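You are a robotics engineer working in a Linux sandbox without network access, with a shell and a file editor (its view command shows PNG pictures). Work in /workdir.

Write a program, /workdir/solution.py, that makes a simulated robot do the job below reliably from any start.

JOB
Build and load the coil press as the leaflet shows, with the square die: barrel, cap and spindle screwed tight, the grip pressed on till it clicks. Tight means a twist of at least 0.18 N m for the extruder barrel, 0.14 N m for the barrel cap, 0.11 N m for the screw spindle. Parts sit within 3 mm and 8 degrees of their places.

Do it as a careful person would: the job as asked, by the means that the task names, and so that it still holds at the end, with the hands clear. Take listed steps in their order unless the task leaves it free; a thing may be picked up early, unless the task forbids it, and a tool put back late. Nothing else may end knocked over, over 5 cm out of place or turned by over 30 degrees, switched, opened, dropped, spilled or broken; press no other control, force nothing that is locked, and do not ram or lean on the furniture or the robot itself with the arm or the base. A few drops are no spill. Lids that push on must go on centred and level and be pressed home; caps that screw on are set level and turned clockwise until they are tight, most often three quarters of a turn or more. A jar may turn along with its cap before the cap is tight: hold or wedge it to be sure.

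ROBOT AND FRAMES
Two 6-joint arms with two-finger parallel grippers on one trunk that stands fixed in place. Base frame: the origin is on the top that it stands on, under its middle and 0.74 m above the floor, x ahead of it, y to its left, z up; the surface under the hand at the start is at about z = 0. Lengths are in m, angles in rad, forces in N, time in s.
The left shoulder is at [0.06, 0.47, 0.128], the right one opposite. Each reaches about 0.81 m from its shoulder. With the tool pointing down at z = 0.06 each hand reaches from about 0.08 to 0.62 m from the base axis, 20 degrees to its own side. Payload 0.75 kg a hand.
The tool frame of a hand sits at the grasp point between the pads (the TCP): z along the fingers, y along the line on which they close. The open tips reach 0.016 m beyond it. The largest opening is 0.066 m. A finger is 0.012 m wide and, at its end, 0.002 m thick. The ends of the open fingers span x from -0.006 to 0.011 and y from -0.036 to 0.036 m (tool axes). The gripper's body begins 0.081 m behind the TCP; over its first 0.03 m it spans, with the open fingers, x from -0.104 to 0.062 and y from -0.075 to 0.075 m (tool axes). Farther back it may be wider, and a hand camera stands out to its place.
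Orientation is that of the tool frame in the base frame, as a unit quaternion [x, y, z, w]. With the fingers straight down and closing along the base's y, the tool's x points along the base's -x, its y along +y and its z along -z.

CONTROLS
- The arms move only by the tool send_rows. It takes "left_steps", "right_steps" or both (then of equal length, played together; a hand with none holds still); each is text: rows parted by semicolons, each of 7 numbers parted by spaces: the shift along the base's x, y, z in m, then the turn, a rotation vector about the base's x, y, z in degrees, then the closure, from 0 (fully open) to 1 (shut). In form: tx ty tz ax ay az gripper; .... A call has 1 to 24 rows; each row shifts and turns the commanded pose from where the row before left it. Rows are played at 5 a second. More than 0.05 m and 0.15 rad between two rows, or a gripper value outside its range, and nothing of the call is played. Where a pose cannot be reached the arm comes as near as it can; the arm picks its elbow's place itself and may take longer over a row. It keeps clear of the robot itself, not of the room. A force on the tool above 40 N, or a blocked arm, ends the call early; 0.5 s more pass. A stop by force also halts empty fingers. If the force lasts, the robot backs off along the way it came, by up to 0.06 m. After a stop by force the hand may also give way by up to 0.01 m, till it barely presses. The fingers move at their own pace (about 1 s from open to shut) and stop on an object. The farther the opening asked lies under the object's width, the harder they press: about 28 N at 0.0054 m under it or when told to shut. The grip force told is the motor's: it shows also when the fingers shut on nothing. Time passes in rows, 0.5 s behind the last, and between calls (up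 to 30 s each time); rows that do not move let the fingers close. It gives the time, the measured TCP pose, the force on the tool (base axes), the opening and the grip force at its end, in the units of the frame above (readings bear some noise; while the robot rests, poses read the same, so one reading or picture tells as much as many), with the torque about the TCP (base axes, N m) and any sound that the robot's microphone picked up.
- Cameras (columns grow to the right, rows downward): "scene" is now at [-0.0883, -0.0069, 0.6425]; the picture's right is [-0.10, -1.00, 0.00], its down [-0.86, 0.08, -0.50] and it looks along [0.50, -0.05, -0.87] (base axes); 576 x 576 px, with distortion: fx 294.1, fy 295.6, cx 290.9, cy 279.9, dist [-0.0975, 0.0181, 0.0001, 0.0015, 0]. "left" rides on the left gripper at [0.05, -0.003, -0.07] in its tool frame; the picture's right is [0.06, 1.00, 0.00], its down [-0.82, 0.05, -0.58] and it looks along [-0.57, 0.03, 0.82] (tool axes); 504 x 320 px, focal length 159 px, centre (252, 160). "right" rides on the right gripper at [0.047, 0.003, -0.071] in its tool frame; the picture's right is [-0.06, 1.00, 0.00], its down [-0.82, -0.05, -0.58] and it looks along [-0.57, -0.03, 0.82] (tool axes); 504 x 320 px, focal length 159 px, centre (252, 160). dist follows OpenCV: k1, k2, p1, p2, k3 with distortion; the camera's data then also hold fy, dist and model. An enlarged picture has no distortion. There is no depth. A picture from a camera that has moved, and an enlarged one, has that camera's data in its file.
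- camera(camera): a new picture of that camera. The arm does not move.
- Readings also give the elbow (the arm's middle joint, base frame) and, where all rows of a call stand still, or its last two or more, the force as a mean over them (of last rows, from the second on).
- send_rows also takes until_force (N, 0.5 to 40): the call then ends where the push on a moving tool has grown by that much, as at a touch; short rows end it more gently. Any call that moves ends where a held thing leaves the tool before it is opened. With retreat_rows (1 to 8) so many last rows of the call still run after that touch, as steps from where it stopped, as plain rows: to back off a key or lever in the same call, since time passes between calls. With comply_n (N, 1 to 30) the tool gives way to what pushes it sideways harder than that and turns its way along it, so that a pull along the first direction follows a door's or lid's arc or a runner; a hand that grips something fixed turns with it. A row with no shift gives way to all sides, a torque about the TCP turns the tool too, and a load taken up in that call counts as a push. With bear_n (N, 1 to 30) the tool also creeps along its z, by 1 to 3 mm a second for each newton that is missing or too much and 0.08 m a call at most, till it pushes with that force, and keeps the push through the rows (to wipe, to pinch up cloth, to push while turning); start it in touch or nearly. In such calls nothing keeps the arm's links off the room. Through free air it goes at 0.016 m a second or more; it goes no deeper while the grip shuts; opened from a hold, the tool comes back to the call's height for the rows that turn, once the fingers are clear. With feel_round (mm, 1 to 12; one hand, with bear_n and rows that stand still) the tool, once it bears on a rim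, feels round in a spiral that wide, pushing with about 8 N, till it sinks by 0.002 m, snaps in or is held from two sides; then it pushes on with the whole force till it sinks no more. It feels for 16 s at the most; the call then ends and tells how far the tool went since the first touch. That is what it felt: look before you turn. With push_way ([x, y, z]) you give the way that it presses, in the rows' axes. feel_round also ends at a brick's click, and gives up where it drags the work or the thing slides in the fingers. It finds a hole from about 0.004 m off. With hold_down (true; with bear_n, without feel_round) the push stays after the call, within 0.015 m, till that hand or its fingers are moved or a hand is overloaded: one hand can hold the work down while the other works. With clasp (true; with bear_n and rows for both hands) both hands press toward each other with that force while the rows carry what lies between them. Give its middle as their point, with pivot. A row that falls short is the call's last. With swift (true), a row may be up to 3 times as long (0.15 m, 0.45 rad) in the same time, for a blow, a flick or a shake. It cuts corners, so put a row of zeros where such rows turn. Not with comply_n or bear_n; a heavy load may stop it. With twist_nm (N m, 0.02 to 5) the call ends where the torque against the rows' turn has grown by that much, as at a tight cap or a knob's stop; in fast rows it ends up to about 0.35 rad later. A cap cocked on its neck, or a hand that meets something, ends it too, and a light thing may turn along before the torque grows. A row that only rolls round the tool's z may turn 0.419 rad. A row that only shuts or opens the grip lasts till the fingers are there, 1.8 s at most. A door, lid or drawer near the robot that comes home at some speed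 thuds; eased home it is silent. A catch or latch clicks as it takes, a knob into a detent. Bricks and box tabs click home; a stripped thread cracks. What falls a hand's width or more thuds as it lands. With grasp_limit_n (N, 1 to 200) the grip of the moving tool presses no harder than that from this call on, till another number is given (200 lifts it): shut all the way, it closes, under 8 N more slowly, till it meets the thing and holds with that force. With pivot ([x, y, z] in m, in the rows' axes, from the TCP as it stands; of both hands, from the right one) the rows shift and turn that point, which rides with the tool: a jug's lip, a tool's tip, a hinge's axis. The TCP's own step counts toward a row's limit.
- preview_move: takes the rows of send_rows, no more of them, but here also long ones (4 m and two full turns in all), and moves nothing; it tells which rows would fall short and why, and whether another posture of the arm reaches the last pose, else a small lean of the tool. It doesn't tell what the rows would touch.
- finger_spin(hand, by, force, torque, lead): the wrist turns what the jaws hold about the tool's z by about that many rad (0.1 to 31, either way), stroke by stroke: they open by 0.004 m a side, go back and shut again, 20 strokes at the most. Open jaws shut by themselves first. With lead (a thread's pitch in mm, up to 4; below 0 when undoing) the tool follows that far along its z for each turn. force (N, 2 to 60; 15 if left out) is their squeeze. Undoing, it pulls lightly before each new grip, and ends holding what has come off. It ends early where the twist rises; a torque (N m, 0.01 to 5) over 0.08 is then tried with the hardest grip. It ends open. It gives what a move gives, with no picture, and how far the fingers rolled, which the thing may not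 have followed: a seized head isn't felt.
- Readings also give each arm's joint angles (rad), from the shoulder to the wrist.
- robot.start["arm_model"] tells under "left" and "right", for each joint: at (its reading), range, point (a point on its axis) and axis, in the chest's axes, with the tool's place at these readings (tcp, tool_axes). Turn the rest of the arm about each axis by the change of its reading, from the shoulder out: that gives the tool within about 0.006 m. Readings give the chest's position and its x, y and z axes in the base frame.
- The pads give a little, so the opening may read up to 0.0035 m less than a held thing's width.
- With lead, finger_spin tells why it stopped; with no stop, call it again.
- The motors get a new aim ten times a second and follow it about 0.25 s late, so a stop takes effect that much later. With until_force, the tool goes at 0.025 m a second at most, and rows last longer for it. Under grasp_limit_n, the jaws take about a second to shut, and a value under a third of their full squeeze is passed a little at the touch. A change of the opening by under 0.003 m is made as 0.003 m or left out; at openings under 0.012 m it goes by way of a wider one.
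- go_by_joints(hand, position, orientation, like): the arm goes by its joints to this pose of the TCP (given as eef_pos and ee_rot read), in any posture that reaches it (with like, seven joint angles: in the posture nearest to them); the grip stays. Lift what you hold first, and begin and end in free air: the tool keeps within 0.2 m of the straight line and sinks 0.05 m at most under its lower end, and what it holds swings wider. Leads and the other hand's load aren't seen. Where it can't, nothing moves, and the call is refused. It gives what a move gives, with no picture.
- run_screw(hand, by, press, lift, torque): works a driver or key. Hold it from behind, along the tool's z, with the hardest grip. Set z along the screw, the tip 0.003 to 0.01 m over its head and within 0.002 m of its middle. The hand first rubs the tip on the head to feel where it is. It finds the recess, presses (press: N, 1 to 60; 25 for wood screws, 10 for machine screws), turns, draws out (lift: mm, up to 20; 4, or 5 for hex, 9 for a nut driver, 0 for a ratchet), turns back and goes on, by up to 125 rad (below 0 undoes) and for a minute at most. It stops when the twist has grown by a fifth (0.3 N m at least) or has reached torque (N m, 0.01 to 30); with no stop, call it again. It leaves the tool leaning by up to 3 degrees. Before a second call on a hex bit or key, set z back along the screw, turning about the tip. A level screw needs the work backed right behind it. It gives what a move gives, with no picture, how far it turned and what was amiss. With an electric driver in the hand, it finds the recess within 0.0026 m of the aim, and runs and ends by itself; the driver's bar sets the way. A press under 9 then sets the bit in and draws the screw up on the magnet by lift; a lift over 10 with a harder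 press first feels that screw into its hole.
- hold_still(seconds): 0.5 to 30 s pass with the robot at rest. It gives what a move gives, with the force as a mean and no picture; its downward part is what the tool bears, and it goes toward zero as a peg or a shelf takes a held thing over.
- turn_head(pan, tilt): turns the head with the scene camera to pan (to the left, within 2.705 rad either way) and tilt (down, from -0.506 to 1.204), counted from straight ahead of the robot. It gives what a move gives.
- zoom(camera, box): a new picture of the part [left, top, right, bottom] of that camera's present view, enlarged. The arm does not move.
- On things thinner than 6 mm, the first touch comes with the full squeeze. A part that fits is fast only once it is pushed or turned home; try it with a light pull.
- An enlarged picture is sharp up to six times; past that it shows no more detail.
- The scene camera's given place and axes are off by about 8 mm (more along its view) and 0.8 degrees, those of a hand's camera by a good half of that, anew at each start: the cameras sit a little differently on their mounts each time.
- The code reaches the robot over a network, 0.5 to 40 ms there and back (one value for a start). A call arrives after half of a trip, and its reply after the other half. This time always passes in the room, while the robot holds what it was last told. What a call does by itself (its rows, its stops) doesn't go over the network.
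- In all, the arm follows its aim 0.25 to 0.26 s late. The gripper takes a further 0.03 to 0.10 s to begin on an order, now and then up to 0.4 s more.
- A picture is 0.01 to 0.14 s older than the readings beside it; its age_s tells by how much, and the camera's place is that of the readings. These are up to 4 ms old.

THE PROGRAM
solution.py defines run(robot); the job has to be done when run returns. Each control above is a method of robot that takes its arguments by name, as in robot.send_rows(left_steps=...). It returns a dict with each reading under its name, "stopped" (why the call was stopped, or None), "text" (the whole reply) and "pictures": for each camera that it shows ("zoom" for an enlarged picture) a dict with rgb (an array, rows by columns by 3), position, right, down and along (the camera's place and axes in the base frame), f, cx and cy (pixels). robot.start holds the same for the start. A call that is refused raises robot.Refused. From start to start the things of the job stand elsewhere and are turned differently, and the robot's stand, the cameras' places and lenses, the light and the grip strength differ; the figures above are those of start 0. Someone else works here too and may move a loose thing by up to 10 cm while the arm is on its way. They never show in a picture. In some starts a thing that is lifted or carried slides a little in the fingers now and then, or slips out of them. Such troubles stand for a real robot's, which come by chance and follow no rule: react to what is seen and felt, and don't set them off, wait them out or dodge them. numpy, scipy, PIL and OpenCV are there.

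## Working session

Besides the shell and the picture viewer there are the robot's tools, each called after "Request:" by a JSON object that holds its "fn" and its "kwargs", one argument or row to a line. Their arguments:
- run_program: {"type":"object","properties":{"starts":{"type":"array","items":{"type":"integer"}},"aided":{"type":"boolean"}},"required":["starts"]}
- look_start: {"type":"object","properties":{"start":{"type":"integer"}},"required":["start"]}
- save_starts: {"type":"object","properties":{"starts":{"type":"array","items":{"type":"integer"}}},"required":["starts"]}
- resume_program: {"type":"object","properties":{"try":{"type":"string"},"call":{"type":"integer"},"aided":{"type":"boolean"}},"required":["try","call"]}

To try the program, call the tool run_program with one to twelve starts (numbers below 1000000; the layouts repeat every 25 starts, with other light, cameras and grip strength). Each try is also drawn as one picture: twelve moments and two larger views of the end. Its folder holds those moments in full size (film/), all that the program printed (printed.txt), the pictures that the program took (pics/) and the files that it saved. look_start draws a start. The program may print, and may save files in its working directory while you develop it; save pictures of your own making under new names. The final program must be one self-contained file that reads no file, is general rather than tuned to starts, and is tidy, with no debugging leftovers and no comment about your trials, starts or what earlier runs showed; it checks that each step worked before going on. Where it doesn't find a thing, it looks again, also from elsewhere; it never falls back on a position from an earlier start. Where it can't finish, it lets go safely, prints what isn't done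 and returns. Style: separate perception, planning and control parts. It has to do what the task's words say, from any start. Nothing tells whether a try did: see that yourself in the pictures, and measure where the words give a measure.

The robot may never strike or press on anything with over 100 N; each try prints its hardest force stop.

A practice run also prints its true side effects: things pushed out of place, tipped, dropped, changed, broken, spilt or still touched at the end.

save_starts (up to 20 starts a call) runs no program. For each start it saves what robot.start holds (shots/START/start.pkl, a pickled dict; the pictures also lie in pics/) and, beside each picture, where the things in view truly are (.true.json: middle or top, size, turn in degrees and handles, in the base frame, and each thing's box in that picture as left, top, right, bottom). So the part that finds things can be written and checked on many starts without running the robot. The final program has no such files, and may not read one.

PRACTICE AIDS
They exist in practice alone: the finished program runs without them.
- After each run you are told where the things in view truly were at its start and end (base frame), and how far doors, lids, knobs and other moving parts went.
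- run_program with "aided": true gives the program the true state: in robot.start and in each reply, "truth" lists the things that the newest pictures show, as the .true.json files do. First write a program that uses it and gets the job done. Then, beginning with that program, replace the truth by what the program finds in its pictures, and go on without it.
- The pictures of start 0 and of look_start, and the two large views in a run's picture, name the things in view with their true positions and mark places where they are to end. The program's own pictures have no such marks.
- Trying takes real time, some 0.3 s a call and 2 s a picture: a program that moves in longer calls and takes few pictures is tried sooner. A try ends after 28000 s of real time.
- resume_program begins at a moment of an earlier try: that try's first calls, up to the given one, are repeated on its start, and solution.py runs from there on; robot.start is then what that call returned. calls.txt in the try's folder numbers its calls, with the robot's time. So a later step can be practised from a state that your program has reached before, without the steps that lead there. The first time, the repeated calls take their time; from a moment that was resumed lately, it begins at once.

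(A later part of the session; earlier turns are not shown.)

```bash
cd /workdir; cat src/p6_build.py
```

```text
# ======================================================================================
# The job
# ======================================================================================

TRIMS = np.array([(0, 0), (2, 0), (-2, 0), (0, 1.3), (0, -1.3)]) / 1000    # ahead and aside


class Job:
    """Builds the press on its stand, one part after the other."""

    def __init__(self, shop):
        self.shop, self.world = shop, shop.world
        self.surveyor = None    # the arm that measured the press last

    @property
    def stand(self):
        return self.world.places[STAND]

    def build(self):
        for part in ORDER:
            self.install(part)
            self.world.built.append(part)
            self.world.move_press(self.stand)
            print(f"The {part.name} is in place.")

    def install(self, part):
        """Bring a part to its seat, taking up the work again wherever a trouble has left it."""
        on_press = False
        for _ in range(15):
            try:
                pose = None
                if not on_press:
                    pose = self.deliver(self.shop.fetch(part), part)
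                    on_press = True
                if self.complete(part, pose):
                    return
                on_press = False
            except Trouble as trouble:
                print(f"Trouble: {trouble}.")
                on_press = on_press or self.recover(part)
        raise Trouble(f"the {part.name} could not be built in")

    def recover(self, part):
        """After a trouble on the way; returns whether the part may have come down on the press."""
        for arm in self.shop.arms:
            try:
                if arm.part:
                    self.shop.check_load(arm)
            except Trouble as trouble:
                print(f"Trouble: {trouble}.")
        lost = part not in self.world.places and not any(arm.part for arm in self.shop.arms)
        return lost and norm((self.shop.last_seen.get(part, Z) - self.stand.p)[:2]) < 0.04

    def measure_press(self, arm, level, radius):
        """Correct the press's place at a level over its foot; returns whether it was seen."""
        seen = self.shop.sight(arm, STAND, [self.stand], radius, self.world.press(), STANDING)
        if seen.edges > 0.45:
            self.world.move_press(Pose(self.stand.R, seen.pose.at(level) - level * Z))
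            self.surveyor = arm
        return seen.edges > 0.45

    def find_press(self, arm, tool, level):
        """Measure the press afresh from near a tool pose, past what the hand holds."""
        vantages = self.shop.planner(arm).vantages(tool, self.world.press(), self.stand,
                                                   self.stand.at(level - 0.012)[2])
        for radius, vantage in zip((0.012, 0.03), vantages[::3]):
            self.shop.go(arm, vantage)
            if self.measure_press(arm, level, radius):
                return
        self.shop.put_aside(arm)
        self.shop.survey()
        raise Trouble("the press was not where it had stood")

    def inspect(self, arm, part, guesses, radius, doubt=CLOSE):
        """A sighting of a part on the press, its pose given in the stand's frame."""
        height = self.stand.inv(guesses[0].p)[2]
        below = [(other.shape, other.seat - height) for other in [STAND, *self.world.built]]
        seen = self.shop.sight(arm, part, guesses, radius, stacked([(part.shape, 0)], below), doubt)
        pose = max(ends(part, seen.pose), key=lambda end: end.axis[2])
        return replace(seen, pose=self.stand.inv @ pose)

    def line_up(self, arm, part):
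        """Hold the part just over the press; returns the tool pose at which it enters."""
        planner = self.shop.planner(arm)
        way = arm.held.inv
        cost, target = planner.setting(part, way, planner.entries(part, way))
        if cost == np.inf:
            self.shop.put_aside(arm)
            raise Trouble(f"the {part.name} sat awry in the fingers")
        self.find_press(arm, target @ way, part.entry)
        target = Pose(target.R, self.stand.at(part.entry))
        self.shop.go(arm, (target @ way).shifted(0.02 * Z))
        self.shop.check_load(arm)
        return arm.carrying(target, target @ way)

    def hook_on(self, arm, level, trim):
        """Hang the ring's far side over the boss, draw it taut, then lower the held side.

        It is drawn by the waist alone, which gives most and leaves the hand's height as it is.
        """
        foot, bore, waist = level(arm.held.p), 2 * RING.shape.tubes[0, 2], arm.chain.shoulder
        swept = np.cross(Z, foot - waist)
        sense = np.sign(swept @ (level(PINCH) - foot))
        ahead = sense * unit(swept)
        aside, far = np.cross(Z, ahead), foot - bore / 2 * ahead
        hook = level.inv(far)

        def ring(tip, pull, depth):
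            return level.turned(rot(tip * aside), far).shifted(
                (pull + trim[1]) * ahead + 0.6 * trim[0] * aside - depth * Z)

        arm.line(ring(RING.tip, -0.0035, -0.006), 0.006)
        arm.settle(ring(RING.tip, -0.0035, -0.002), hook, 0.0008, 0.002, 0.03, tries=5)
        arm.settle(ring(RING.tip, -0.0035, 0.004), hook, 0.001, 0.0012, 0.04, tries=5)
        arm.line(arm.pose.turned(rot_z(sense * 0.0085 / norm(swept)), waist), 0.002, force=0 * Z)
        for share, pull in ((0.5, 0.004), (1, 0.003)):
            depth = max(far[2] - arm.pose(hook)[2], 0.0035)
            tip = RING.tip + share * (-min((depth + 0.0005) / bore, 0.13) - RING.tip)
            arm.line(ring(tip, pull, min(depth, 0.005)), 0.003, force=0 * Z)
        sunk = far[2] + 0.0015 - arm.pose(TIPS)[:, 2].min()
        if sunk > 0:        # the inner finger must not be wedged beside the boss as it opens
            arm.settle(arm.pose.shifted((sunk + 0.0005) * Z), PINCH, 0.001, 0.0008, 0.04, tries=3)

    def lead_in(self, arm, part, level, trim):
        """Dip the part's low edge in, slide it on until that touches, then set it level.

        Returns the angle by which it was then turned into its thread.
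        """
        turn = self.shop.planner(arm).first_turn(part, level)[1] if part.thread else 0
        foot, ahead = level(arm.held.p), heading(bearing(level))
        if arm.chain.strain(level.turned(rot(part.tip * np.cross(Z, ahead)), foot)) == np.inf:
            ahead = -ahead
        aside = np.cross(Z, ahead)
        shift, slide = trim[0] * ahead + trim[1] * aside, 0.0025 * abs(np.sign(part.tip)) * ahead
        tilted = level.turned(rot(part.tip * aside), foot).shifted(shift)
        over, push = tilted.shifted(0.01 * Z - slide), -2.5 * Z
        arm.line(over, 0.006)
        arm.settle(over, arm.held.p, 0.0008, 0.003, 0.03, tries=6)
        arm.line(tilted.shifted(-slide), 0.002, force=push)
        arm.line(tilted.shifted(-0.001 * Z + slide), 0.001, force=push)
        down = level.shifted(shift + 0.4 * slide - part.sink * Z)
        if part is DIE:     # lightly held, it stays flat in its recess while the hand turns
            arm.shut(9)
        arm.line(down, 0.003, force=push / 2)
        if part.thread:
            arm.swing(down.shifted(-0.4 * slide), self.stand.p, -turn, force=push / 2)
        return turn

    def deliver(self, arm, part):
        """Bring the held part into the press and let go; returns its pose in the stand's frame."""
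        for trim in TRIMS:
            level, turn = self.line_up(arm, part), 0
            if part is RING:
                self.hook_on(arm, level, trim)
            else:
                turn = self.lead_in(arm, part, level, trim)
            seen = self.inspect(arm, part, [arm.load], 0.004)
            pose = seen.pose if seen.edges > 0.5 else self.stand.inv @ arm.load
            if is_hooked(pose) if part is RING else has_entered(part, pose):
                if part is GRIP and not arm.bear_down():
                    break
                self.world.places[part] = self.stand @ pose
                self.shop.let_go(arm, part)
                return pose
            print(f"The {part.name} stayed on the rim.")
            arm.shut(part.squeeze)
            if turn:
                arm.swing(arm.pose, self.stand.p, turn, force=Z)
            arm.line(arm.pose.shifted(0.025 * Z), 0.005)
            self.shop.check_load(arm)
        arm.line(arm.pose.shifted(0.03 * Z), 0.005)
        self.shop.put_aside(arm)
        raise Trouble(f"the {part.name} would not go in")

    def complete(self, part, delivered):
        """Tighten and check a part that was left on the press; false if it has to be taken anew.

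        delivered is its pose when it was let go, if it was let go on purpose.
        """
        arm, pose = self.shop.builder, delivered
        arm.open()
        if not (delivered and part.thread and arm is self.surveyor):
            pose = self.examine(arm, part, 0.4 if delivered and part is not RING else 0.55)
        if pose and part.thread and (has_entered(part, pose) or part is SPINDLE and is_upright(pose)):
            pose = self.screw(arm, part, min(pose.p[2], part.entry - 0.006 * (part is SPINDLE)))
        if pose and is_seated(part, pose) and (delivered or part is not GRIP):
            return True
        print(f"The {part.name} is not in its seat.")
        self.world.places.pop(part, None)
        if pose:
            self.world.places[part] = self.stand @ pose
        return False

    def examine(self, arm, part, enough):
        """The pose of a part in or on the press in the stand's frame, or None if it is not there.

        A sighting at its seat that scores enough ends the search; any other has to be clearer.
        """
        planner, middle = self.shop.planner(arm), self.stand.at(part.seat + part.height / 2)
        if part in CHARGE:
            tools = planner.overviews(self.stand.at(part.entry))
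        else:
            tools = planner.viewpoints(middle, (0.06, 0.1), 0.7 * (part in (DIE, SPINDLE)))
        heights = np.arange(part.seat, part.entry, 0.004) if part.thread or part is RING else [part.seat]
        doubtful = Sighting(None)
        for tool in distinct(arm.chain, tools, 2):
            self.shop.go(arm, tool)
            if arm is not self.surveyor:
                self.measure_press(arm, part.entry, 0.012)
            within = self.inspect(arm, part, [Pose(self.stand.R, self.stand.at(height))
                                              for height in heights], 0.003,
                                  SNUG if part in CHARGE else CLOSE)
            if within.score > enough and (part.thread or is_seated(part, within.pose)):
                return within.pose
            above = self.stand.at(part.entry + part.height / 3)
            upon = self.inspect(arm, part, attitudes(part, above), 0.03, FREE)
            seen = max(within, upon, key=lambda seen: seen.score)
            if seen.score > 0.6:
                return seen.pose
            if seen.score > doubtful.score and (seen.score > 0.45 if seen is within else seen.sure):
                doubtful = seen
        return doubtful.pose

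    def screw(self, arm, part, height):
        """Screw a part tight, or else out again if it sticks; returns its pose on the stand."""
        self.world.places[part] = Pose(p=self.stand.at(height))
        lean, first, angle = self.shop.planner(arm).stroke(part, self.world.places[part])
        way = grasp(part, first, lean)
        self.shop.go(arm, way.shifted(self.stand.at(height + part.height - part.hold + 0.02)))
        arm.line(way.shifted(self.stand.at(height)))
        pose, tight = self.tighten(arm, part, way, angle, self.gauge(arm, part, height))
        if not tight:
            print(f"The {part.name} sticks in its thread and is turned out again.")
            top, lead = part.entry - 0.005, part.thread.rise * angle
            for height in np.arange(pose.p[2], top + part.thread.pitch, lead):
                start = grasp(part, first - angle, lean).shifted(self.stand.at(min(height, top)))
                self.stroke(arm, part, start, -angle, 3)
            pose = self.gauge(arm, part, top)
        self.shop.let_go(arm, part)
        return pose

    def tighten(self, arm, part, way, angle, pose):
        """Turn a part down stroke by stroke; returns its pose on the stand and whether it is tight."""
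        lead, stalls = part.thread.rise * angle, 0
        for _ in range(20):
            height, stops = pose.p[2], []
            count = max(1 + int(0.001 / lead), min(int((height - part.seat) / lead), 4))
            while len(stops) < count and sum(stops[-2:]) < 2:
                start = way.shifted(self.stand.at(max(height - len(stops) * lead, part.seat)))
                stops.append(self.stroke(arm, part, start, angle, stalls))
            pose = self.gauge(arm, part, max(height - count * lead, part.seat))
            stalls = stalls + 1 if height - pose.p[2] < 0.4 * len(stops) * lead else 0
            if is_seated(part, pose) and (sum(stops[-2:]) == 2 or stalls + any(stops) > 1):
                print(f"The {part.name} is down and turns no more",
                      f"under a twist of {part.thread.sought:.2f} N m." if any(stops) else
                      "before the fingers slip.")
                return pose, True
            if stalls == 3:
                break
        return pose, False

    def stroke(self, arm, part, start, angle, vigour):
        """Grip, turn clockwise, open and swing back; returns whether a rising twist ended the turn."""
        axis, thread = self.stand.p, part.thread
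        arm.settle(start, aside=0.002, height=0.0025, tilt=0.05, tries=3)
        arm.shut(thread.squeeze * 1.15 ** vigour)
        options = {"force": -(3 + vigour) * Z, "twist_nm": thread.sought} if angle > 0 else {"force": Z}
        stopped = arm.swing(start, axis, -angle, thread.rise * angle, **options)
        done = wrap(bearing(start) - bearing(arm.pose))
        arm.open(approach_width(part, 0.014))
        arm.swing(start.turned(rot_z(-done), axis).shifted(-thread.rise * done * Z), axis, done)
        return "torque grew" in (stopped or "")

    def gauge(self, arm, part, height):
        """Measure a screwed part between the open fingers, and keep the press's place up to date."""
        seen = self.inspect(arm, part, [Pose(p=self.stand.at(height + more))
                                        for more in (0, 0.002, -0.002)], 0.004)
        if seen.edges < 0.4:
            self.shop.let_go(arm, part)
            raise Trouble(f"the {part.name} is out of sight")
        drift = 0.6 * seen.pose.at(part.hold) * [1, 1, 0]
        self.world.move_press(self.stand @ Pose(p=drift))
        self.world.places[part] = Pose(p=self.stand.at(seen.pose.p[2]))
        return seen.pose.shifted(-drift)


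def is_upright(pose, aside=0.006):
    """Whether a pose in the stand's frame stands on the press's axis."""
    return norm(pose.p[:2]) < aside and angle_between(pose.axis, Z) < np.radians(6)


def has_entered(part, pose):
    """Whether a part's whole foot, posed in the stand's frame, is past the rim that takes it."""
    radius = 0.005 if part in (SPINDLE, GRIP) else part.shape.bounds[1][0]
    highest = pose.p[2] + 0.5 * radius * np.sin(angle_between(pose.axis, Z))
    if part is DIE and abs(wrap(pose.yaw, np.pi / 2)) > np.radians(5):
        return False
    if part is DIE and norm(pose.p[:2]) < 0.001:    # centred, it drops in once it is let go
        highest -= 0.0015
    depth = 0.006 if part in CHARGE else {DIE: 0.0005, SPINDLE: 0.0045}.get(part, 0.0015)
    return highest < part.entry - depth and norm(pose.p[:2]) < (0.018 if part is SPINDLE else 0.008)


def is_hooked(pose):
    """Whether the held ring, posed in the stand's frame, hangs round the boss with its far side."""
    lowest = pose.p[2] - 0.023 * np.sin(angle_between(pose.axis, Z))
    return lowest < RING.entry - 0.001 and norm(pose.p[:2]) < 0.003


def is_seated(part, pose):
    """Whether a pose in the stand's frame is the part's place; the barrel pushes the ring home."""
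    if part is RING:
        return pose.p[2] + 0.022 * np.sin(angle_between(pose.axis, Z)) < part.entry - 0.0015
    if part in (RED_PLUG, WHITE_PLUG):
        return pose.p[2] < part.entry - part.height
    square = part is not DIE or abs(wrap(pose.yaw, np.pi / 2)) < np.radians(8)
    return (square and abs(pose.p[2] - part.seat) < {DIE: 0.0017, GRIP: 0.01}.get(part, 0.0035)
            and is_upright(pose, 0.01 if part is GRIP else 0.005))


def retreat(shop):
    """Put down whatever is still held and take both hands out of the way."""
    for step, arm in product((shop.put_aside, shop.park), shop.arms):
        try:
            if arm.part or step == shop.park:
                step(arm)
        except Trouble as trouble:
            print(f"Trouble: {trouble}.")


def run(robot):
    shop = Workshop(robot)
    try:
        for pan in (0, 0.15, -0.15):
            try:
                shop.set_up(pan)
                break
            except Trouble as trouble:
                print(f"Trouble: {trouble}.")
        else:
            raise Trouble("the work place could not be made out")
        Job(shop).build()
        print("The coil press is built and loaded.")
    except Trouble as trouble:
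        missing = ", ".join(part.name for part in ORDER if part not in shop.world.built)
        print(f"Stopped: {trouble}. Not built in: {missing}.")
    retreat(shop)
```

```bash
cd /workdir; cat src/p5_job.py
```

```text
# ======================================================================================
# Handling
# ======================================================================================

AREA = (-0.045, -0.6), (0.78, 0.6)      # the part of the table that the arms work on
COARSE, FINE = 0.003, 0.0008            # sizes of a pixel in views of all of it


def in_area(point):
    return bool((point[:2] > AREA[0]).all() and (point[:2] < AREA[1]).all())


def leaning(pose, by, about, count=4):
    """The pose, and the pose tipped to several sides about a point."""
    return [pose] + [pose.turned(rot(by * heading(a)), about) for a in around(count)]


def matched(part, pose, seen):
    """A pose of a round part, moved onto a sighting of it without turning it about its axis."""
    seen = max(ends(part, seen), key=lambda end: end.axis @ pose.axis)
    axis = Z if seen.axis[2] > 0.994 else seen.axis
    middle = part.middle(pose)
    pose = pose.turned(turn_onto(pose.axis, axis), middle).shifted(part.middle(seen) - middle)
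    if part is DIE:
        pose = pose @ Pose(rot_z(wrap((pose.inv @ seen).yaw, np.pi / 2)))
    return pose


def distinct(chain, tools, count):
    """The first few of some tool poses that differ clearly from each other."""
    chosen = []
    for tool in tools:
        if len(chosen) < count and all(
                joint_span(chain.inverse(tool), chain.inverse(other)) > 0.5 for other in chosen):
            chosen.append(tool)
    return chosen


class Workshop:
    """Finds, takes and lays down things with either arm, and keeps track of them."""

    def __init__(self, robot):
        self.link = Link(robot)
        self.world = World()
        self.world.places[MAST] = Pose()
        self.arms = [Arm(self.link, "left"), Arm(self.link, "right")]
        self.scene = None
        self.cloths = None
        self.refuted = []       # parts, each with a point where a hand looked for it in vain
        self.last_seen = {}
        self.laid_down = []     # a part for each time that it was moved to another spot
        self.deeper = 0.0       # correction of a grasp's depth after the fingers have missed

    def planner(self, arm):
        return Planner(self.world, arm)

    def by_nearness(self, point):
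        return sorted(self.arms, key=lambda arm: norm(arm.chain.shoulder - point))

    @property
    def builder(self):
        """The arm that reaches the press best."""
        return self.by_nearness(self.world.places[STAND].p)[0]

    def travel(self, arm, tool):
        for _ in range(3):
            if postures := self.planner(arm).route(arm.chain.inverse(tool)):
                if stopped := arm.travel(postures):
                    raise Trouble(stopped)
                return
            arm.line(self.planner(arm).escape())
        raise Trouble(f"the {arm.hand} arm has no free way")

    def park(self, arm):
        if not arm.parked:
            side = np.sign(arm.chain.shoulder[1])
            self.travel(arm, arm.chain.facing(arm.chain.shoulder + [0.24, 0.12 * side, 0.15]))
            arm.parked = True

    def go(self, arm, tool):
        """Bring the tool to a pose through free air, with the other arm out of the way."""
        self.park(self.arms[arm is self.arms[0]])
        arm.parked = False
        self.travel(arm, tool)

    def set_up(self, pan):
        """Find everything with the head turned so, and tie both arms to what it sees."""
        self.link("turn_head", pan=pan, tilt=1.05)
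        self.scene = View(self.link("camera", camera="scene")["pictures"]["scene"])
        self.find_furniture()
        self.survey()
        for arm in self.by_nearness(self.world.places[STAND].p)[::-1]:
            self.calibrate(arm)

    def photograph(self):
        """Enlarged views of the whole table from the head, with the arms aside."""
        for arm in self.arms:
            self.park(arm)
        xs, ys = (np.linspace(a, b, 2 + int((b - a) / 0.44)) for a, b in zip(*AREA))
        tiles = [np.array([(x, y, 0) for x in xs[i:i + 2] for y in ys[j:j + 2]])
                 for i in range(len(xs) - 1) for j in range(len(ys) - 1)]
        return [take_view(self.link, "scene", self.scene, tile, 0.012) for tile in tiles]

    def table_view(self, views, grain):
        """The head's views joined to one of the table from above, the robot itself hidden."""
        table = overhead(views, *AREA, grain)
        table.hide([0.056 * heading(a) + back * X for a in around(12) for back in (0, -0.15)], 1)
        for arm in self.arms:
            table.hide([arm.chain.shoulder * [1, 1, 0] + radius * heading(a) + z * Z
                        for a in around(12) for z, radius in ((0, 0.123), (0.2, 0.073))], 1)
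        return table

    def find_furniture(self):
        """Find the leaflet and the board, and correct the scene camera's pose by the board."""
        views = self.photograph()
        leaflet = find_leaflet(self.table_view(views, COARSE))
        coarse, fine = overhead(views, *AREA, COARSE), overhead(views, *AREA, FINE)
        for table, face in product((coarse, fine), leaflet_faces(leaflet)):
            table.hide(face, 3)
        board = find_board(coarse, fine, [*np.mean(AREA, axis=0), 0])
        if board.score < 0.25:
            raise Trouble("the board is not in sight")
        level = Pose().turned(turn_onto(board.pose.axis, Z), self.scene.pose.p)
        level = level.shifted(-level(board.pose.p)[2] * Z)
        for view in [self.scene, *views]:
            view.pose = level @ view.pose
        self.world.places[BOARD] = level @ board.pose
        self.world.places[LEAFLET] = find_leaflet(self.table_view(views, COARSE))

    def survey(self):
        """Find the press, the cloths and all loose parts from the head."""
        world, table = self.world, self.table_view(self.photograph(), FINE)
        self.hide_leaflet(table)
        stand = find_stand(table, world.press(), world.floor)
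        if stand.edges > 0.35 and norm(stand.pose.p - world.places.get(STAND, Pose()).p) > 0.015:
            world.move_press(Pose(rot_z(stand.pose.yaw), [*stand.pose.p[:2], BOARD.height]))
        if STAND not in world.places:
            raise Trouble("the stand is not in sight")
        for part in [STAND, *world.built]:
            table.hide_body(part.shape, world.places[part])
        cloths, corner = find_cloths(table), table.on_level((0, 0), 0)
        world.places.pop(self.cloths, None)
        self.cloths = Part("cloths", None, Heap(cloths[::4, ::4], 4 * table.pixel_size(corner)))
        world.places[self.cloths] = Pose(rot_z(np.pi), corner)
        table.hide_mask(cloths | find_floor(table))
        loose = [part for part in ORDER + BYSTANDERS if part not in world.built]
        for part, seen in find_parts(table, loose, world.floor, self.refuted).items():
            known = world.places.get(part)
            if not known or seen.score > 0.45 and norm(part.middle(seen.pose) - part.middle(known)) > 0.015:
                world.places[part] = seen.pose

    def hide_leaflet(self, view):
        for face in leaflet_faces(self.world.places[LEAFLET]):
            view.hide(face, 6)

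    def search(self, part):
        """Look for a lost part: from the head, and then from the hands near where it last was."""
        world = self.world
        self.survey()
        if part in world.places and sum(other is part for other, _ in self.refuted) < 2:
            return
        last = self.last_seen.get(part, world.places[STAND].p)
        points = [np.array([x, y, 0]) for x in np.arange(0.03, 0.75, 0.17)
                  for y in np.arange(-0.425, 0.43, 0.17)]
        for point in sorted(points, key=lambda point: norm(point - last))[:12]:
            arm = self.by_nearness(point)[0]
            for tool in self.planner(arm).viewpoints(point, (0.2, 0.26))[:1]:
                self.go(arm, tool)
                view = arm.look(point + 0.11 * np.array([X, -X, Y, -Y]))
                self.hide_leaflet(view)
                for other, pose in world.places.items():
                    if other is not part and other in [STAND, *ORDER, *BYSTANDERS]:
                        view.hide_body(other.shape, pose, 1)
                for seen in sorted(scan(view, part, world.floor), key=lambda seen: -seen.score):
                    if seen.sure and in_area(part.middle(seen.pose)):
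                        world.places[part] = seen.pose
                        return
        if part not in world.places:
            self.refuted = []
            raise Trouble(f"the {part.name} is nowhere to be seen")

    def sight(self, arm, part, guesses, radius, shape=None, doubt=FREE):
        """Look for a part, or another shape in its frame, near some guessed poses."""
        colour = None if shape else part.colour
        shape = shape or part.shape
        outline = shape.hull[:32 * len(shape.tubes)]
        view = arm.look(np.vstack([guess(outline) for guess in guesses]), radius + 0.005,
                        arm.part is not part)
        seen = locate(view, shape, colour, guesses, radius, doubt)
        if part is DIE and arm.part is not DIE:     # only its hole tells it from the empty boss
            seen.all_round *= min(judge(view, SQUARE_HOLE, None, seen.pose).edges / 0.65, 1)
        return seen

    def calibrate(self, arm):
        """Find the arm's joint zero errors by the stand, or else by another upright part."""
        for part in (STAND, CAP, RING, DIE, PISTON):
            pose = self.world.places.get(part)
            if pose and pose.axis[2] > 0.99:
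                choices = self.planner(arm).viewpoints(pose.at(part.height), (0.08, 0.13, 0.2))
                if len(choices) >= 20 and self.calibrate_by(arm, part, choices):
                    return
        raise Trouble(f"the {arm.hand} hand's views do not agree with each other")

    def calibrate_by(self, arm, part, choices):
        """Look at a landmark from very different postures; returns whether the views agree."""
        pose, top = self.world.places[part], Pose(p=0.9 * part.height * Z)
        height = self.world.floor(pose.p) + (RAILS[part].height if part in RAILS else 0) + top.p[2]
        place = surveyed = self.scene.on_level(self.scene.project(pose(top.p)), height)
        taken, sightings, misfit = [], [], np.inf
        while len(taken) < 12 and len(sightings) < 7:
            tool = choices[0] if not taken else max(choices, key=lambda tool: min(
                joint_span(arm.chain.inverse(tool), q) for q in taken) - arm.chain.strain(tool)
                - 5 * norm(tool.p - place))
            choices.remove(tool)
            taken.append(arm.chain.inverse(tool))
            self.go(arm, tool)
            if len(taken) == 1:
                arm.cast += colour_cast(arm.look(), self.world.places[BOARD])
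            doubt = (0.07, 0.035, 0.02)[min(len(sightings), 2)]
            guess = Pose(rot_z(pose.yaw), place - top.p)
            seen = self.sight(arm, part, leaning(guess, 1.5 * doubt, place), doubt)
            if seen.edges > 0.55 and seen.colour > 0.3:
                sightings.append((arm.q - arm.offsets, arm.pose.inv @ seen.pose @ top))
                arm.offsets, place, misfit = fit_offsets(arm.chain, sightings, surveyed)
        agree = len(sightings) >= 4 and misfit < 2 and norm(surveyed - place) < 0.04
        if agree:
            arm.rebase(surveyed - place)
        else:
            arm.offsets = np.zeros(6)
        return agree

    def recognise(self, arm, part, middle):
        """The pose of a loose part near a point, whichever way it rests; None if it is not seen."""
        guesses, seen = attitudes(part, middle, 24 if part.stands else 72), Sighting(None)
        for farther, doubt in ((0, RESTING), (0, FREE), (-0.09, FREE), (0.09, FREE))[part.stands:]:
            if not seen.sure or part.stands and seen.edges < 0.7:
                shifted = [guess.shifted(farther * (middle - arm.eye)) for guess in guesses]
                seen = max(seen, self.sight(arm, part, shifted, 0.03, doubt=doubt),
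                           key=lambda seen: (seen.sure, seen.score))
        if not (seen.sure and in_area(part.middle(seen.pose))):
            return None
        pose = max(ends(part, seen.pose), key=lambda end: end.axis[2])
        if part.stands and 0.5 < pose.axis[2] < 0.994:      # a tilt shows poorly from above
            guess = pose.turned(turn_onto(pose.axis, Z), part.middle(pose))
            upright = self.sight(arm, part, [guess], 0.005, doubt=UPRIGHT)
            leeway = 0.1 if seen.edges > 0.65 else 0.2
            if upright.edges > seen.edges - (leeway if self.world.may_lean(part, pose) else 0.3):
                pose = upright.pose
        self.last_seen[part] = part.middle(pose)
        return self.world.rested(part, matched(part, pose, pose), arm.eye, 0.002)

    def find(self, arm, part):
        """Look at a loose part and its neighbours from close by, from elsewhere if need be."""
        places = self.world.places
        middle = part.middle(places[part])
        self.last_seen.setdefault(part, middle)
        arm.open()
        for tool in distinct(arm.chain, self.planner(arm).viewpoints(middle), 2):
            self.go(arm, tool)
            if pose := self.recognise(arm, part, middle):
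                places[part] = pose
                for other in self.world.neighbours(part, 0.03):
                    seen = self.sight(arm, other, [places[other]], 0.012)
                    if seen.sure:
                        places[other] = self.world.rested(other, seen.pose, arm.eye, 0.002)
                    elif other in self.world.neighbours(part, -0.004):
                        self.forget(other)
                return
            self.world.mishaps.append(tool)
        self.forget(part)
        raise Trouble(f"the {part.name} is not where it was seen")

    def forget(self, part):
        """Note that a part is not at its supposed place."""
        self.refuted.append((part, part.middle(self.world.places.pop(part))))

    def pick(self, arm, part, carry):
        """Take a part up; returns false if from right above it turns out to lie differently."""
        world, tool = self.world, carry.source @ carry.grasp
        arm.open(carry.opening)
        self.go(arm, tool.shifted(HOVER * Z))
        world.mishaps.append(tool)      # until the part is in the fingers
        seen = self.sight(arm, part, [carry.source], 0.01, part.shape)
        agrees = norm(part.middle(seen.pose) - part.middle(carry.source)) < 0.005
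        if not (seen.sure or agrees and seen.edges > 0.4):
            del world.places[part]
            if pose := self.recognise(arm, part, part.middle(carry.source)):
                world.places[part] = pose
                return False
            raise Trouble(f"the {part.name} does not lie as it was seen")
        source = matched(part, carry.source, seen.pose)
        if unit(arm.eye - part.middle(source))[2] > 0.7:    # from above, its height shows poorly
            source = world.rested(part, source, arm.eye, 0.006)
        world.places[part] = source
        if angle_between(source.axis, carry.source.axis) > 0.25:
            return False
        tool = (source @ carry.grasp).shifted(-self.deeper * Z)
        arm.line(tool.shifted(0.003 * Z))
        arm.settle(tool, aside=0.0015, height=0.001 if part is RING else 0.0015, tilt=0.03)
        if norm(arm.pose(PINCH) - tool(PINCH)) > 0.008:
            self.let_go(arm, part)
            raise Trouble(f"the fingers did not get down to the {part.name}")
        arm.shut(part.squeeze)
        if not -0.004 < arm.opening - part.width < max(0.1 * part.width, 0.002):
            with_rail = part in RAILS and arm.opening > part.width
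            self.deeper = wrap(self.deeper + (-0.0015 if with_rail else 0.0015), 0.0075)
            self.let_go(arm, part)
            raise Trouble(f"the fingers missed the {part.name}")
        self.deeper, world.mishaps = 0.0, []
        arm.part, arm.held = part, arm.pose.inv @ source
        del self.world.places[part]
        self.refuted = [pair for pair in self.refuted if pair[0] is not part]
        if part in RAILS:
            self.world.places.setdefault(RAILS[part], Pose(self.world.places[BOARD].R, source.at(-0.008)))
        arm.line(tool.shifted(HOVER * Z))
        self.check_load(arm)
        return True

    def check_load(self, arm):
        """Measure how the part sits in the fingers now: it may have slid or slipped out."""
        part, pose = arm.part, arm.load
        self.last_seen[part] = pose.p
        if arm.opening < part.width - 0.0045 and part is not SPINDLE or arm.opening < 0.002:
            arm.open()
            raise Trouble(f"the {part.name} slipped out of the fingers")
        seen = self.sight(arm, part, [pose], 0.004, part.shape)
        if seen.edges < (0.5 if part is SPINDLE else 0.6):
            pivoted = [pose.turned(rot(angle * arm.pose.R[:, 1]), arm.pose(PINCH))
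                       for angle in np.arange(-0.75, 0.76, 0.15)]
            other = self.sight(arm, part, pivoted, 0.015, part.shape)
            seen = other if other.score > seen.score + 0.06 else seen
        if seen.edges > 0.45:
            arm.held = arm.pose.inv @ seen.pose @ Pose(rot_z(
                0 if part is DIE else (seen.pose.inv @ pose).yaw))

    def let_go(self, arm, part):
        """Open the fingers and draw the hand up, clear of the part."""
        arm.open(approach_width(part, 0.014))
        arm.line(arm.pose.shifted(0.035 * Z - 0.01 * arm.pose.axis))

    def lay_down(self, arm, carry):
        part, tool = arm.part, carry.target @ carry.grasp
        self.go(arm, tool.shifted(HOVER * Z))
        self.check_load(arm)
        if self.planner(arm).has_room(part, (level := arm.carrying(carry.target, tool)).shifted(0.004 * Z)):
            tool = level
        above = (tool @ arm.held)(part.shape.hull)[:, 2].min() - self.world.floor(carry.target.p)
        arm.line(tool.shifted((0.006 - above) * Z))
        arm.line(tool.shifted((-0.002 - above) * Z), 0.002)
        self.world.places[part] = arm.load
        self.laid_down.append(part)
        self.let_go(arm, part)

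    def put_aside(self, arm):
        """Lay what an arm holds on the board: ready for a new grasp, or else just as it is held."""
        carry = ferrying(self.world, arm.part, arm, self.builder)
        if carry.cost == np.inf:
            carry = self.planner(arm).unloading()
        self.lay_down(arm, carry)

    def choose(self, arm, part, easy):
        """The best way for an arm to carry a loose part, and whether that leads to the press."""
        direct = self.planner(arm).delivery(part, self.world.places[part])
        if direct.cost > easy:
            staged = ferrying(self.world, part, arm, self.builder, direct.cost + 0.5)
            if staged.cost < np.inf:
                return staged, False
        return direct, True

    def take(self, part, easy):
        """Take a loose part in a grasp that brings it to the press, or lay it where that can be done.

        A way to the press that costs no more than easy is taken at once.
        """
        source = self.world.places[part]
        costs = {arm: self.planner(arm).delivery(part, source).cost for arm in self.arms}
        arms = [arm for arm in self.by_nearness(source.p)
                if self.planner(arm).viewpoints(part.middle(source))]
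        for arm in sorted(arms, key=lambda arm: min(costs[arm], easy)):
            self.find(arm, part)
            for _ in range(2):
                carry, direct = self.choose(arm, part, easy)
                if carry.cost == np.inf:
                    break
                if self.pick(arm, part, carry):
                    return None if direct else self.lay_down(arm, carry)
        self.cloths.shape.give += 0.008
        if not arms:
            self.forget(part)
        raise Trouble(f"no hand can take the {part.name} as it lies")

    def fetch(self, part):
        """Returns the arm that then holds the part, ready for the press."""
        for moves in range(5):
            for arm in self.arms:
                if arm.part is part:
                    return arm
            if self.laid_down.count(part) >= 8:
                break
            if part not in self.world.places:
                self.search(part)
            self.take(part, 2.1 + 0.6 * moves ** 2)
        raise Trouble(f"no grasp of the {part.name} reaches the press")
```

```bash
cd /workdir; cat src/p4_control.py; cat tr.sh
```

```text
# ======================================================================================
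# Control
# ======================================================================================

FULL_OPENING = 0.066
STIFFNESS = np.array([43, 140, 200, 78, 37, 10.4])      # of the joints, N m per rad


class Link:
    """Passes calls to the robot and keeps the newest readings."""

    def __init__(self, robot):
        self.robot, self.now = robot, robot.start

    def __call__(self, control, **arguments):
        try:
            reply = getattr(self.robot, control)(**arguments)
        except self.robot.Refused as refusal:
            raise Trouble(f"the robot refused: {refusal}") from refusal
        if "left_eef_pos" in reply:
            self.now = reply
        return reply


class Arm:
    """One arm with its camera. Its poses are corrected for the joints' zero errors."""

    def __init__(self, link, hand):
        self.link, self.hand = link, hand
        self.chain = Chain(link.now, hand)
        self.offsets = np.zeros(6)      # true joint angles minus their readings
        self.shift = np.zeros(3)        # from the frame of its readings to the working frame
        self.slack = np.zeros(6)        # where each command stands in its dead band
        self.closure = 0.0
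        self.parked = False
        self.lens = link.now["pictures"][hand]
        given = self.read_pose.inv @ camera_pose(self.lens)
        self.mount = find_mount(View(self.lens, given), self.opening)
        self.cast = np.zeros(2)         # of its camera's colours
        self.part, self.held = None, None       # what it holds, and where in the tool frame

    def read(self, name):
        return self.link.now[f"{self.hand}_{name}"]

    @property
    def read_pose(self):
        return Pose(Rotation.from_quat(self.read("ee_rot")).as_matrix(), self.read("eef_pos"))

    @property
    def q(self):
        return self.chain.inverse(self.read_pose.shifted(self.shift)) + self.offsets

    @property
    def pose(self):
        return self.chain.forward(self.q)

    @property
    def eye(self):
        return self.pose(self.mount.p)

    @property
    def opening(self):
        return self.read("opening")

    @property
    def load(self):
        """The pose of what it holds."""
        return self.pose @ self.held

    def rebase(self, shift):
        self.shift = self.shift + shift
        self.chain.shoulder = self.chain.shoulder + shift

    def spheres(self):
        load = self.held(self.part.shape.hull) if self.part else ()
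        return hand_spheres(self.opening, load)

    def carrying(self, target, tool):
        """The tool pose nearest to a given one that puts the load's foot and axis on a target."""
        load = tool @ self.held
        R = turn_onto(load.axis, target.axis)
        if self.part is DIE:
            R = rot_z(wrap(target.yaw - Pose(R @ load.R).yaw, np.pi / 2)) @ R
        return tool.turned(R, load.p).shifted(target.p - load.p)

    def send(self, steps, **options):
        """Play rows of shift and turn; returns why they were stopped, if they were."""
        for first in range(0, len(steps), 24):
            rows = [" ".join(f"{v:.6f}" for v in (*step[:3], *np.degrees(step[3:]), self.closure))
                    for step in steps[first:first + 24]]
            reply = self.link("send_rows", **{f"{self.hand}_steps": ";".join(rows)}, **options)
            if reply["stopped"]:
                self.relax()
                return reply["stopped"]
        return None

    def relax(self):
        """Note that the robot has put the command onto the measured pose."""
        droop, play = self.chain.dead_band(self.q)
        self.slack = np.clip(-droop, -play, play)

    def follow(self, path, force=None, rest=1, **options):
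        """Go through joint postures, one a row, taking up the dead bands on the way.

        With a force, the tool is taken to be in touch, and bears on the work that hard.
        """
        start = last = self.q
        droop, play = self.chain.dead_band(start)
        aims, side = [start + droop + self.slack], np.clip(self.slack / play, -1, 1)
        for q in path:
            droop, play = self.chain.dead_band(q)
            moving = np.abs(q - last) > 0.25 * np.sqrt(play * 0.002)
            side, last = np.where(moving, np.sign(q - last), side), np.where(moving, q, last)
            bend = 0 if force is None else force @ self.chain.jacobian(q, PINCH)[:3] / STIFFNESS
            aims.append(last + droop + side * play + bend)
        poses = [self.chain.forward(aim - self.offsets) for aim in aims]
        steps = []
        for a, b in zip(poses, poses[1:]):
            step = np.r_[b.p - a.p, rotvec(b.R @ a.R.T)]
            count = 1 + int(max(norm(step[:3]) / 0.048, norm(step[3:]) / 0.145))
            steps += [step / count] * count
        stopped = self.send(steps + [np.zeros(6)] * rest, **options)
        if not stopped:
            self.slack = aims[-1] - droop - self.q
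        if not stopped and force is None:
            moved = (np.abs(self.q - start) > 0.004) & (np.abs(side) == 1)
            self.slack = np.where(moved, side * play, np.clip(self.slack, -play, play))
        return stopped

    def line(self, goal, step=0.012, **options):
        """Go straight to a pose, by about step a row."""
        start = self.pose
        span = max(norm(goal.p - start.p), 0.15 * norm(rotvec(goal.R @ start.R.T)))
        count = 1 + int(span / step)
        path = [self.chain.inverse(start.toward(goal, (i + 1) / count)) for i in range(count)]
        return self.follow(path, **options)

    def swing(self, start, centre, angle, sink=0.0, **options):
        """Turn from a pose about the vertical through a point, sinking by so much."""
        shares = np.linspace(0, 1, 2 + int(abs(angle) / 0.125))[1:]
        poses = [start.turned(rot_z(s * angle), centre).shifted(-s * sink * Z) for s in shares]
        return self.follow([self.chain.inverse(pose) for pose in poses], **options)

    def settle(self, goal, point=PINCH, aside=0.0005, height=0.0015, tilt=0.02, tries=8):
        """Correct until a point of the tool frame is in its place within these tolerances.

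        Joints that would have to cross their dead band first are spared where others will do.
        """
        weights, stalled = 1 / np.array([aside, aside, height, tilt, tilt, tilt]), []
        for _ in range(tries):
            q, pose, play = self.q, self.pose, self.chain.dead_band(self.q)[1]
            miss = weights * np.r_[goal(point) - pose(point), rotvec(goal.R @ pose.R.T)]
            slopes = weights[:, None] * self.chain.jacobian(q, point)

            def correction(free):
                used = slopes * free
                damping = np.diag(0.02 * (slopes ** 2).sum(0))
                step = np.linalg.solve(used.T @ used + damping, used.T @ miss)
                doubt = 0.12 * (np.abs(np.sign(step) * play - self.slack) + np.abs(step) + play / 4)
                return norm(np.r_[slopes @ step - miss, (slopes * doubt * free).ravel()]), step

            _, step = min(map(correction, product((0, 1), repeat=6)), key=lambda c: c[0])
            if norm(miss) < 1 or not step.any() or self.follow([q + step]):
                break
            if norm(slopes @ (self.q - q)) > 0.25 * norm(slopes @ step):
                stalled = []
            elif np.abs(sum(stalled := [*stalled, step])).max() > 0.012:    # something is in the way
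                self.slack = self.slack + sum(stalled)
                break

    def travel(self, postures):
        """Go by the joints through some postures, easing in and out."""
        corners = np.array([self.q, *postures])
        marks = np.r_[0, np.cumsum([joint_span(a, b) + 1e-9 for a, b in zip(corners, corners[1:])])]
        share = np.linspace(0, 1, 3 + int(marks[-1] / 0.08))[1:]
        along = marks[-1] * (share - 0.12 * np.sin(2 * np.pi * share))
        return self.follow(np.column_stack([np.interp(along, marks, q) for q in corners.T]))

    def open(self, width=FULL_OPENING):
        gripping = self.closure == 1
        self.closure = float(np.clip(1 - width / FULL_OPENING, 0, 1))
        self.send([np.zeros(6)])
        if gripping:
            self.relax()
        self.part = self.held = None

    def shut(self, squeeze):
        self.closure = 1.0
        self.send([np.zeros(6)], grasp_limit_n=squeeze)

    def bear_down(self):
        """Press straight down ever harder, then ease off; returns whether something clicked."""
        goal = self.pose.shifted(-0.002 * Z)
        for force in (10, 18, 24, 29, 34):
            stopped = self.line(goal, force=-force * Z, rest=3)
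            clicked = any(sound in self.link.now["text"] for sound in ("snap", "click"))
            if clicked or stopped:
                break
        self.line(self.pose, force=0 * Z)
        return clicked

    def outlook(self, tool):
        """The geometry of the hand's whole view at a tool pose."""
        return View(self.lens, tool @ self.mount)

    def mask(self, view, tool, load=True):
        """Hide the fingers in a view, and what they hold."""
        for side in (1, -1):
            view.hide(tool(finger_points(self.opening, side)), 2)
        if load and self.part:
            view.hide_body(self.part.shape, tool @ self.held)
        return view

    def look(self, points=None, margin=0.0, load=True):
        """A new view from the hand, enlarged on some points."""
        view = take_view(self.link, self.hand, self.outlook(self.pose), points, margin)
        view.chroma[..., :2] -= self.cast
        return self.mask(view, self.pose, load)


def take_view(link, camera, whole, points, margin):
    """A new picture of a camera whose whole view is given, enlarged to show some points."""
    share, centre = 1.0, whole.size / 2
    if points is not None:
        pixels = whole.project(points)
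        extent = np.ptp(pixels, axis=0) + 2 * margin / max(whole.pixel_size(points.mean(0)), 1e-4)
        share = np.clip((extent / whole.size).max(), 1 / 5.5, 1)
        centre = (pixels.min(0) + pixels.max(0)) / 2
    half = whole.size * share / 2
    centre = np.clip(centre, half, whole.size - half)
    box = [float(v) for v in (*(centre - half), *(centre + half))]
    return View(link("zoom", camera=camera, box=box)["pictures"]["zoom"], whole.pose)
#!/bin/bash
# tr.sh RUNPREFIX from to [grep -v pattern]
d=$(ls -d /workdir/runs/$1* | head -1)
awk -F'[# ]' -v a=$2 -v b=$3 '$2>=a && $2<=b' $d/trace.txt | grep -v -E "${4:-zzzz}" | sed -E 's/ t[0-9]+ / /; s/ [0-9.]+s mid-stand/ m/; s/TRUE mid-stand/T/; s/-0\.00/0/g; s/0\.00/0/g; s/1\.00/1/g' | cut -c1-175
```

```bash
cd /workdir; ./tr.sh 063_start403 570 640 | grep -v "place \|delivery\|foot" | cut -c1-170
```

```text
#573 shut 200 op 27.0 F 33
#575  c102 l crew spindle [613.5 241.3 60.5](-0.41 0.90 -0.13) e0.65 c1 s0.63 d [0.5 0.2 -1.4] m [56.6 347.3 44.4] T [63.0 345.0 42.0] y55 t96
#575 held [59.6 1.2 31.2](-0.95 -0.01 -0.30) op 0.027
#575 picked held [59.6 1.2 31.2](-0.95 -0.01 -0.30) op 0.027
#578  c103 l stand [545.8 -69.7 8.5](-0.04 0.01 1) e0.67 c1 s0.35 d [3.6 1.1 -2.8] 0.5s
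#580  c104 l crew spindle [542.4 -66.7 188.1](0 0.01 1) e0.62 c1 s0.55 d [-0.2 0.2 0.1] m [2.3 2.6 218.7] T [3.0 3.0 218.0] y158 t1
#580 held [59.6 1.0 31.0](-0.95 -0.01 -0.30) op 0.027
#580 LEAD l screw spindle lean 72 stretch 0.92 [0.0 0.0]
#590 led in 0.5 [2.7 1.8 156.3] tilt 0.02 F [-8.  4.  2.] op 27.0
#591  c105 l crew spindle [541.7 -67.2 168.5](0 -0.01 1) e0.62 c1 s0.57 d [-0.3 -0.6 3.8] m [1.6 1.4 199.1] T [0.0 0.0 193.0] y128 t0
#591   on press [1.7 -1.5 160.1](-0.01 0 1) yaw -148
#591 >> The screw spindle stayed on the rim.
#592 shut 200 op 27.0 F 33
#595  c106 l crew spindle [536.9 -67.5 164.7](-0.03 0.02 1) e0.62 c1 s0.56 d [0.6 -0.8 -0.5] m [-4.2 2.1 195.3] T [-2.0 2.0 194.0] y157 t1
#595 held [58.8 0.1 34.7](-0.93 0.01 -0.37) op 0.027
#597  c107 l stand [539.2 -68.6 8.9](0 0 1) e0.85 c1 s0.35 d [-0.9 0.2 0.6] 0.5s
#599  c108 l crew spindle [547.9 -69.1 195.5](-0.12 0.03 0.99) e0.61 c1 s0.55 d [1.8 -0.6 -0.2] m [3.8 1.3 225.2] T [6.0 1.0 224.0] y157 t7
#599 held [56.6 1.4 40.2](-0.88 -0.02 -0.47) op 0.027
#599 LEAD l screw spindle lean 62 stretch 0.96 [2.0 0.0]
#605 led in 0.5 [3.0 1.5 156.8] tilt 0.01 F [-22.  23.   1.] op 27.0
#606  c109 l crew spindle [542.0 -68.1 165.6](0 0 1) e0.69 c1 s0.64 d [-0.4 -0.3 -0.2] m [2.3 1.1 195.6] T [2.0 0.0 193.0] y128 t1
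#606   on press [1.0 -2.4 156.6](0 0 1) yaw -148
#606 >> The screw spindle stayed on the rim.
#607 shut 200 op 27.0 F 33
#609 STOP stopped in row 7 (left hand): the force on the tool passed its limit at 40 N (the readings are from after the 
#610  c110 l crew spindle [539.2 -69.4 163.7](0.01 -0.01 1) e0.60 c1 s0.54 d [1.2 -1.0 -0.9] m [0.1 -0.7 193.7] T [0.0 0.0 193.0] y156 t0
#610 held [55.8 0.8 43.3](-0.87 -0.01 -0.50) op 0.027
#611 STOP stopped in row 3 (left hand): the force on the tool passed its limit at 40 N (the readings are from after the 
#611 >> Trouble: stopped in row 3 (left hand): the force on the tool passed its limit at 40 N (the readings are from after the stop); the commanded pose is now the measur
#612  c111 l crew spindle [535.5 -69.5 164.8](-0.02 0 1) e0.57 c1 s0.51 d [0.2 -0.1 0.1] m [-4.7 -0.5 194.9] T [-3.0 1.0 194.0] y157 t1
#612 held [55.0 1.0 44.5](-0.85 -0.01 -0.53) op 0.027
#613 STOP stopped in row 5 (left hand): the force on the tool passed its limit at 40 N (the readings are from after the 
#613 >> Trouble: stopped in row 5 (left hand): the force on the tool passed its limit at 40 N (the readings are from after the stop); the commanded pose is now the measur
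#614  c112 l crew spindle [533.2 -70.0 165.4](-0.03 0.01 1) e0.60 c1 s0.54 d [-0.1 0.2 0.2] m [-7.6 -0.6 195.4] T [-5.0 0.0 194.0] y155 t2
#614 held [54.3 1.0 45.1](-0.84 -0.01 -0.55) op 0.027
#615 STOP stopped in row 4 (left hand): the force on the tool passed its limit at 40 N (the readings are from after the 
#615 >> Trouble: stopped in row 4 (left hand): the force on the tool passed its limit at 40 N (the readings are from after the stop); the commanded pose is now the measur
#616  c113 l crew spindle [532.0 -69.7 165.9](-0.04 0 1) e0.59 c1 s0.52 d [0.7 -0.4 -0.1] m [-9.0 -0.6 195.9] T [-5.0 0.0 194.0] y154 t2
#616 held [54.0 1.1 45.9](-0.83 -0.01 -0.55) op 0.027
#617 STOP stopped in row 4 (left hand): the force on the tool passed its limit at 40 N (the readings are from after the 
#617 >> Trouble: stopped in row 4 (left hand): the force on the tool passed its limit at 40 N (the readings are from after the stop); the commanded pose is now the measur
#618  c114 l crew spindle [530.1 -69.8 166.1](-0.05 0.01 1) e0.60 c1 s0.53 d [0.1 -0.0 0.1] m [-11.3 -0.5 196.1] T [-6.0 1.0 195.0] y153 t2
#618 held [53.6 1.2 46.3](-0.83 -0.01 -0.56) op 0.027
#618   ferry left 11.9 s cost 4.4
#618 LAY l screw spindle [418.2 79.5 25.3](0.50 0.87 0)
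#619 STOP stopped in row 6 (left hand): the force on the tool passed its limit at 40 N (the readings are from after the 
#619 >> Trouble: stopped in row 6 (left hand): the force on the tool passed its limit at 40 N (the readings are from after the stop); the commanded pose is now the measur
#620  c115 l crew spindle [528.5 -68.6 166.2](-0.04 0 1) e0.57 c1 s0.49 d [0.5 -0.6 -0.2] m [-12.5 0.7 196.2] T [-6.0 1.0 195.0] y153 t2
#620 held [53.2 0.8 47.3](-0.82 -0.01 -0.57) op 0.027
#620   ferry left 10.6 s cost 4.4
#620 LAY l screw spindle [418.2 79.5 25.3](0.50 0.87 0)
#621 STOP stopped in row 5 (left hand): the force on the tool passed its limit at 40 N (the readings are from after the 
#621 >> Trouble: stopped in row 5 (left hand): the force on the tool passed its limit at 40 N (the readings are from after the stop); the commanded pose is now the measur
#622  c116 l crew spindle [526.0 -68.5 166.1](-0.03 0.01 1) e0.58 c1 s0.50 d [-0.3 0.2 0.2] m [-14.9 1.0 196.2] T [-5.0 2.0 195.0] y153 t2
#622 held [52.9 0.7 47.4](-0.81 -0.01 -0.58) op 0.027
#622   ferry left 7.4 s cost 4.4
#622 LAY l screw spindle [418.2 79.5 25.3](0.50 0.87 0)
#625  c117 l crew spindle [417.6 82.2 67.1](0.50 0.86 0.10) e0.69 c1 s0.65 d [-0.5 -0.2 -2.9] m [-102.3 184.7 62.1] T [-91.0 189.0 58.0] y-70 t83
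#625 held [49.9 1.4 52.1](-0.77 -0.02 -0.64) op 0.027
#629 >> Trouble: the screw spindle sat awry in the fingers.
#632  c118 l crew spindle [416.5 77.5 18.6](0.50 0.85 0.14) e0.58 c1 s0.55 d [-2.4 -2.5 -2.2] m [-103.5 179.8 15.2] T [-93.0 183.0 12.0] y-83 t81
#632   ferry left 10.6 s cost 2.9
#632 PICK l screw spindle cost 2.9 lean 60 tool [ 0.31  0.53 -0.79] -> [435.5 52.3 25.3](0 -1 0)
#636  c119 l crew spindle [414.8 78.7 14.0](0.49 0.85 0.18) e0.57 c1 s0.46 d [-2.0 1.2 -3.2] m [-105.4 181.0 12.0] T [-93.0 183.0 12.0] y-83 t81
#640 shut 200 op 27.0 F 33
```

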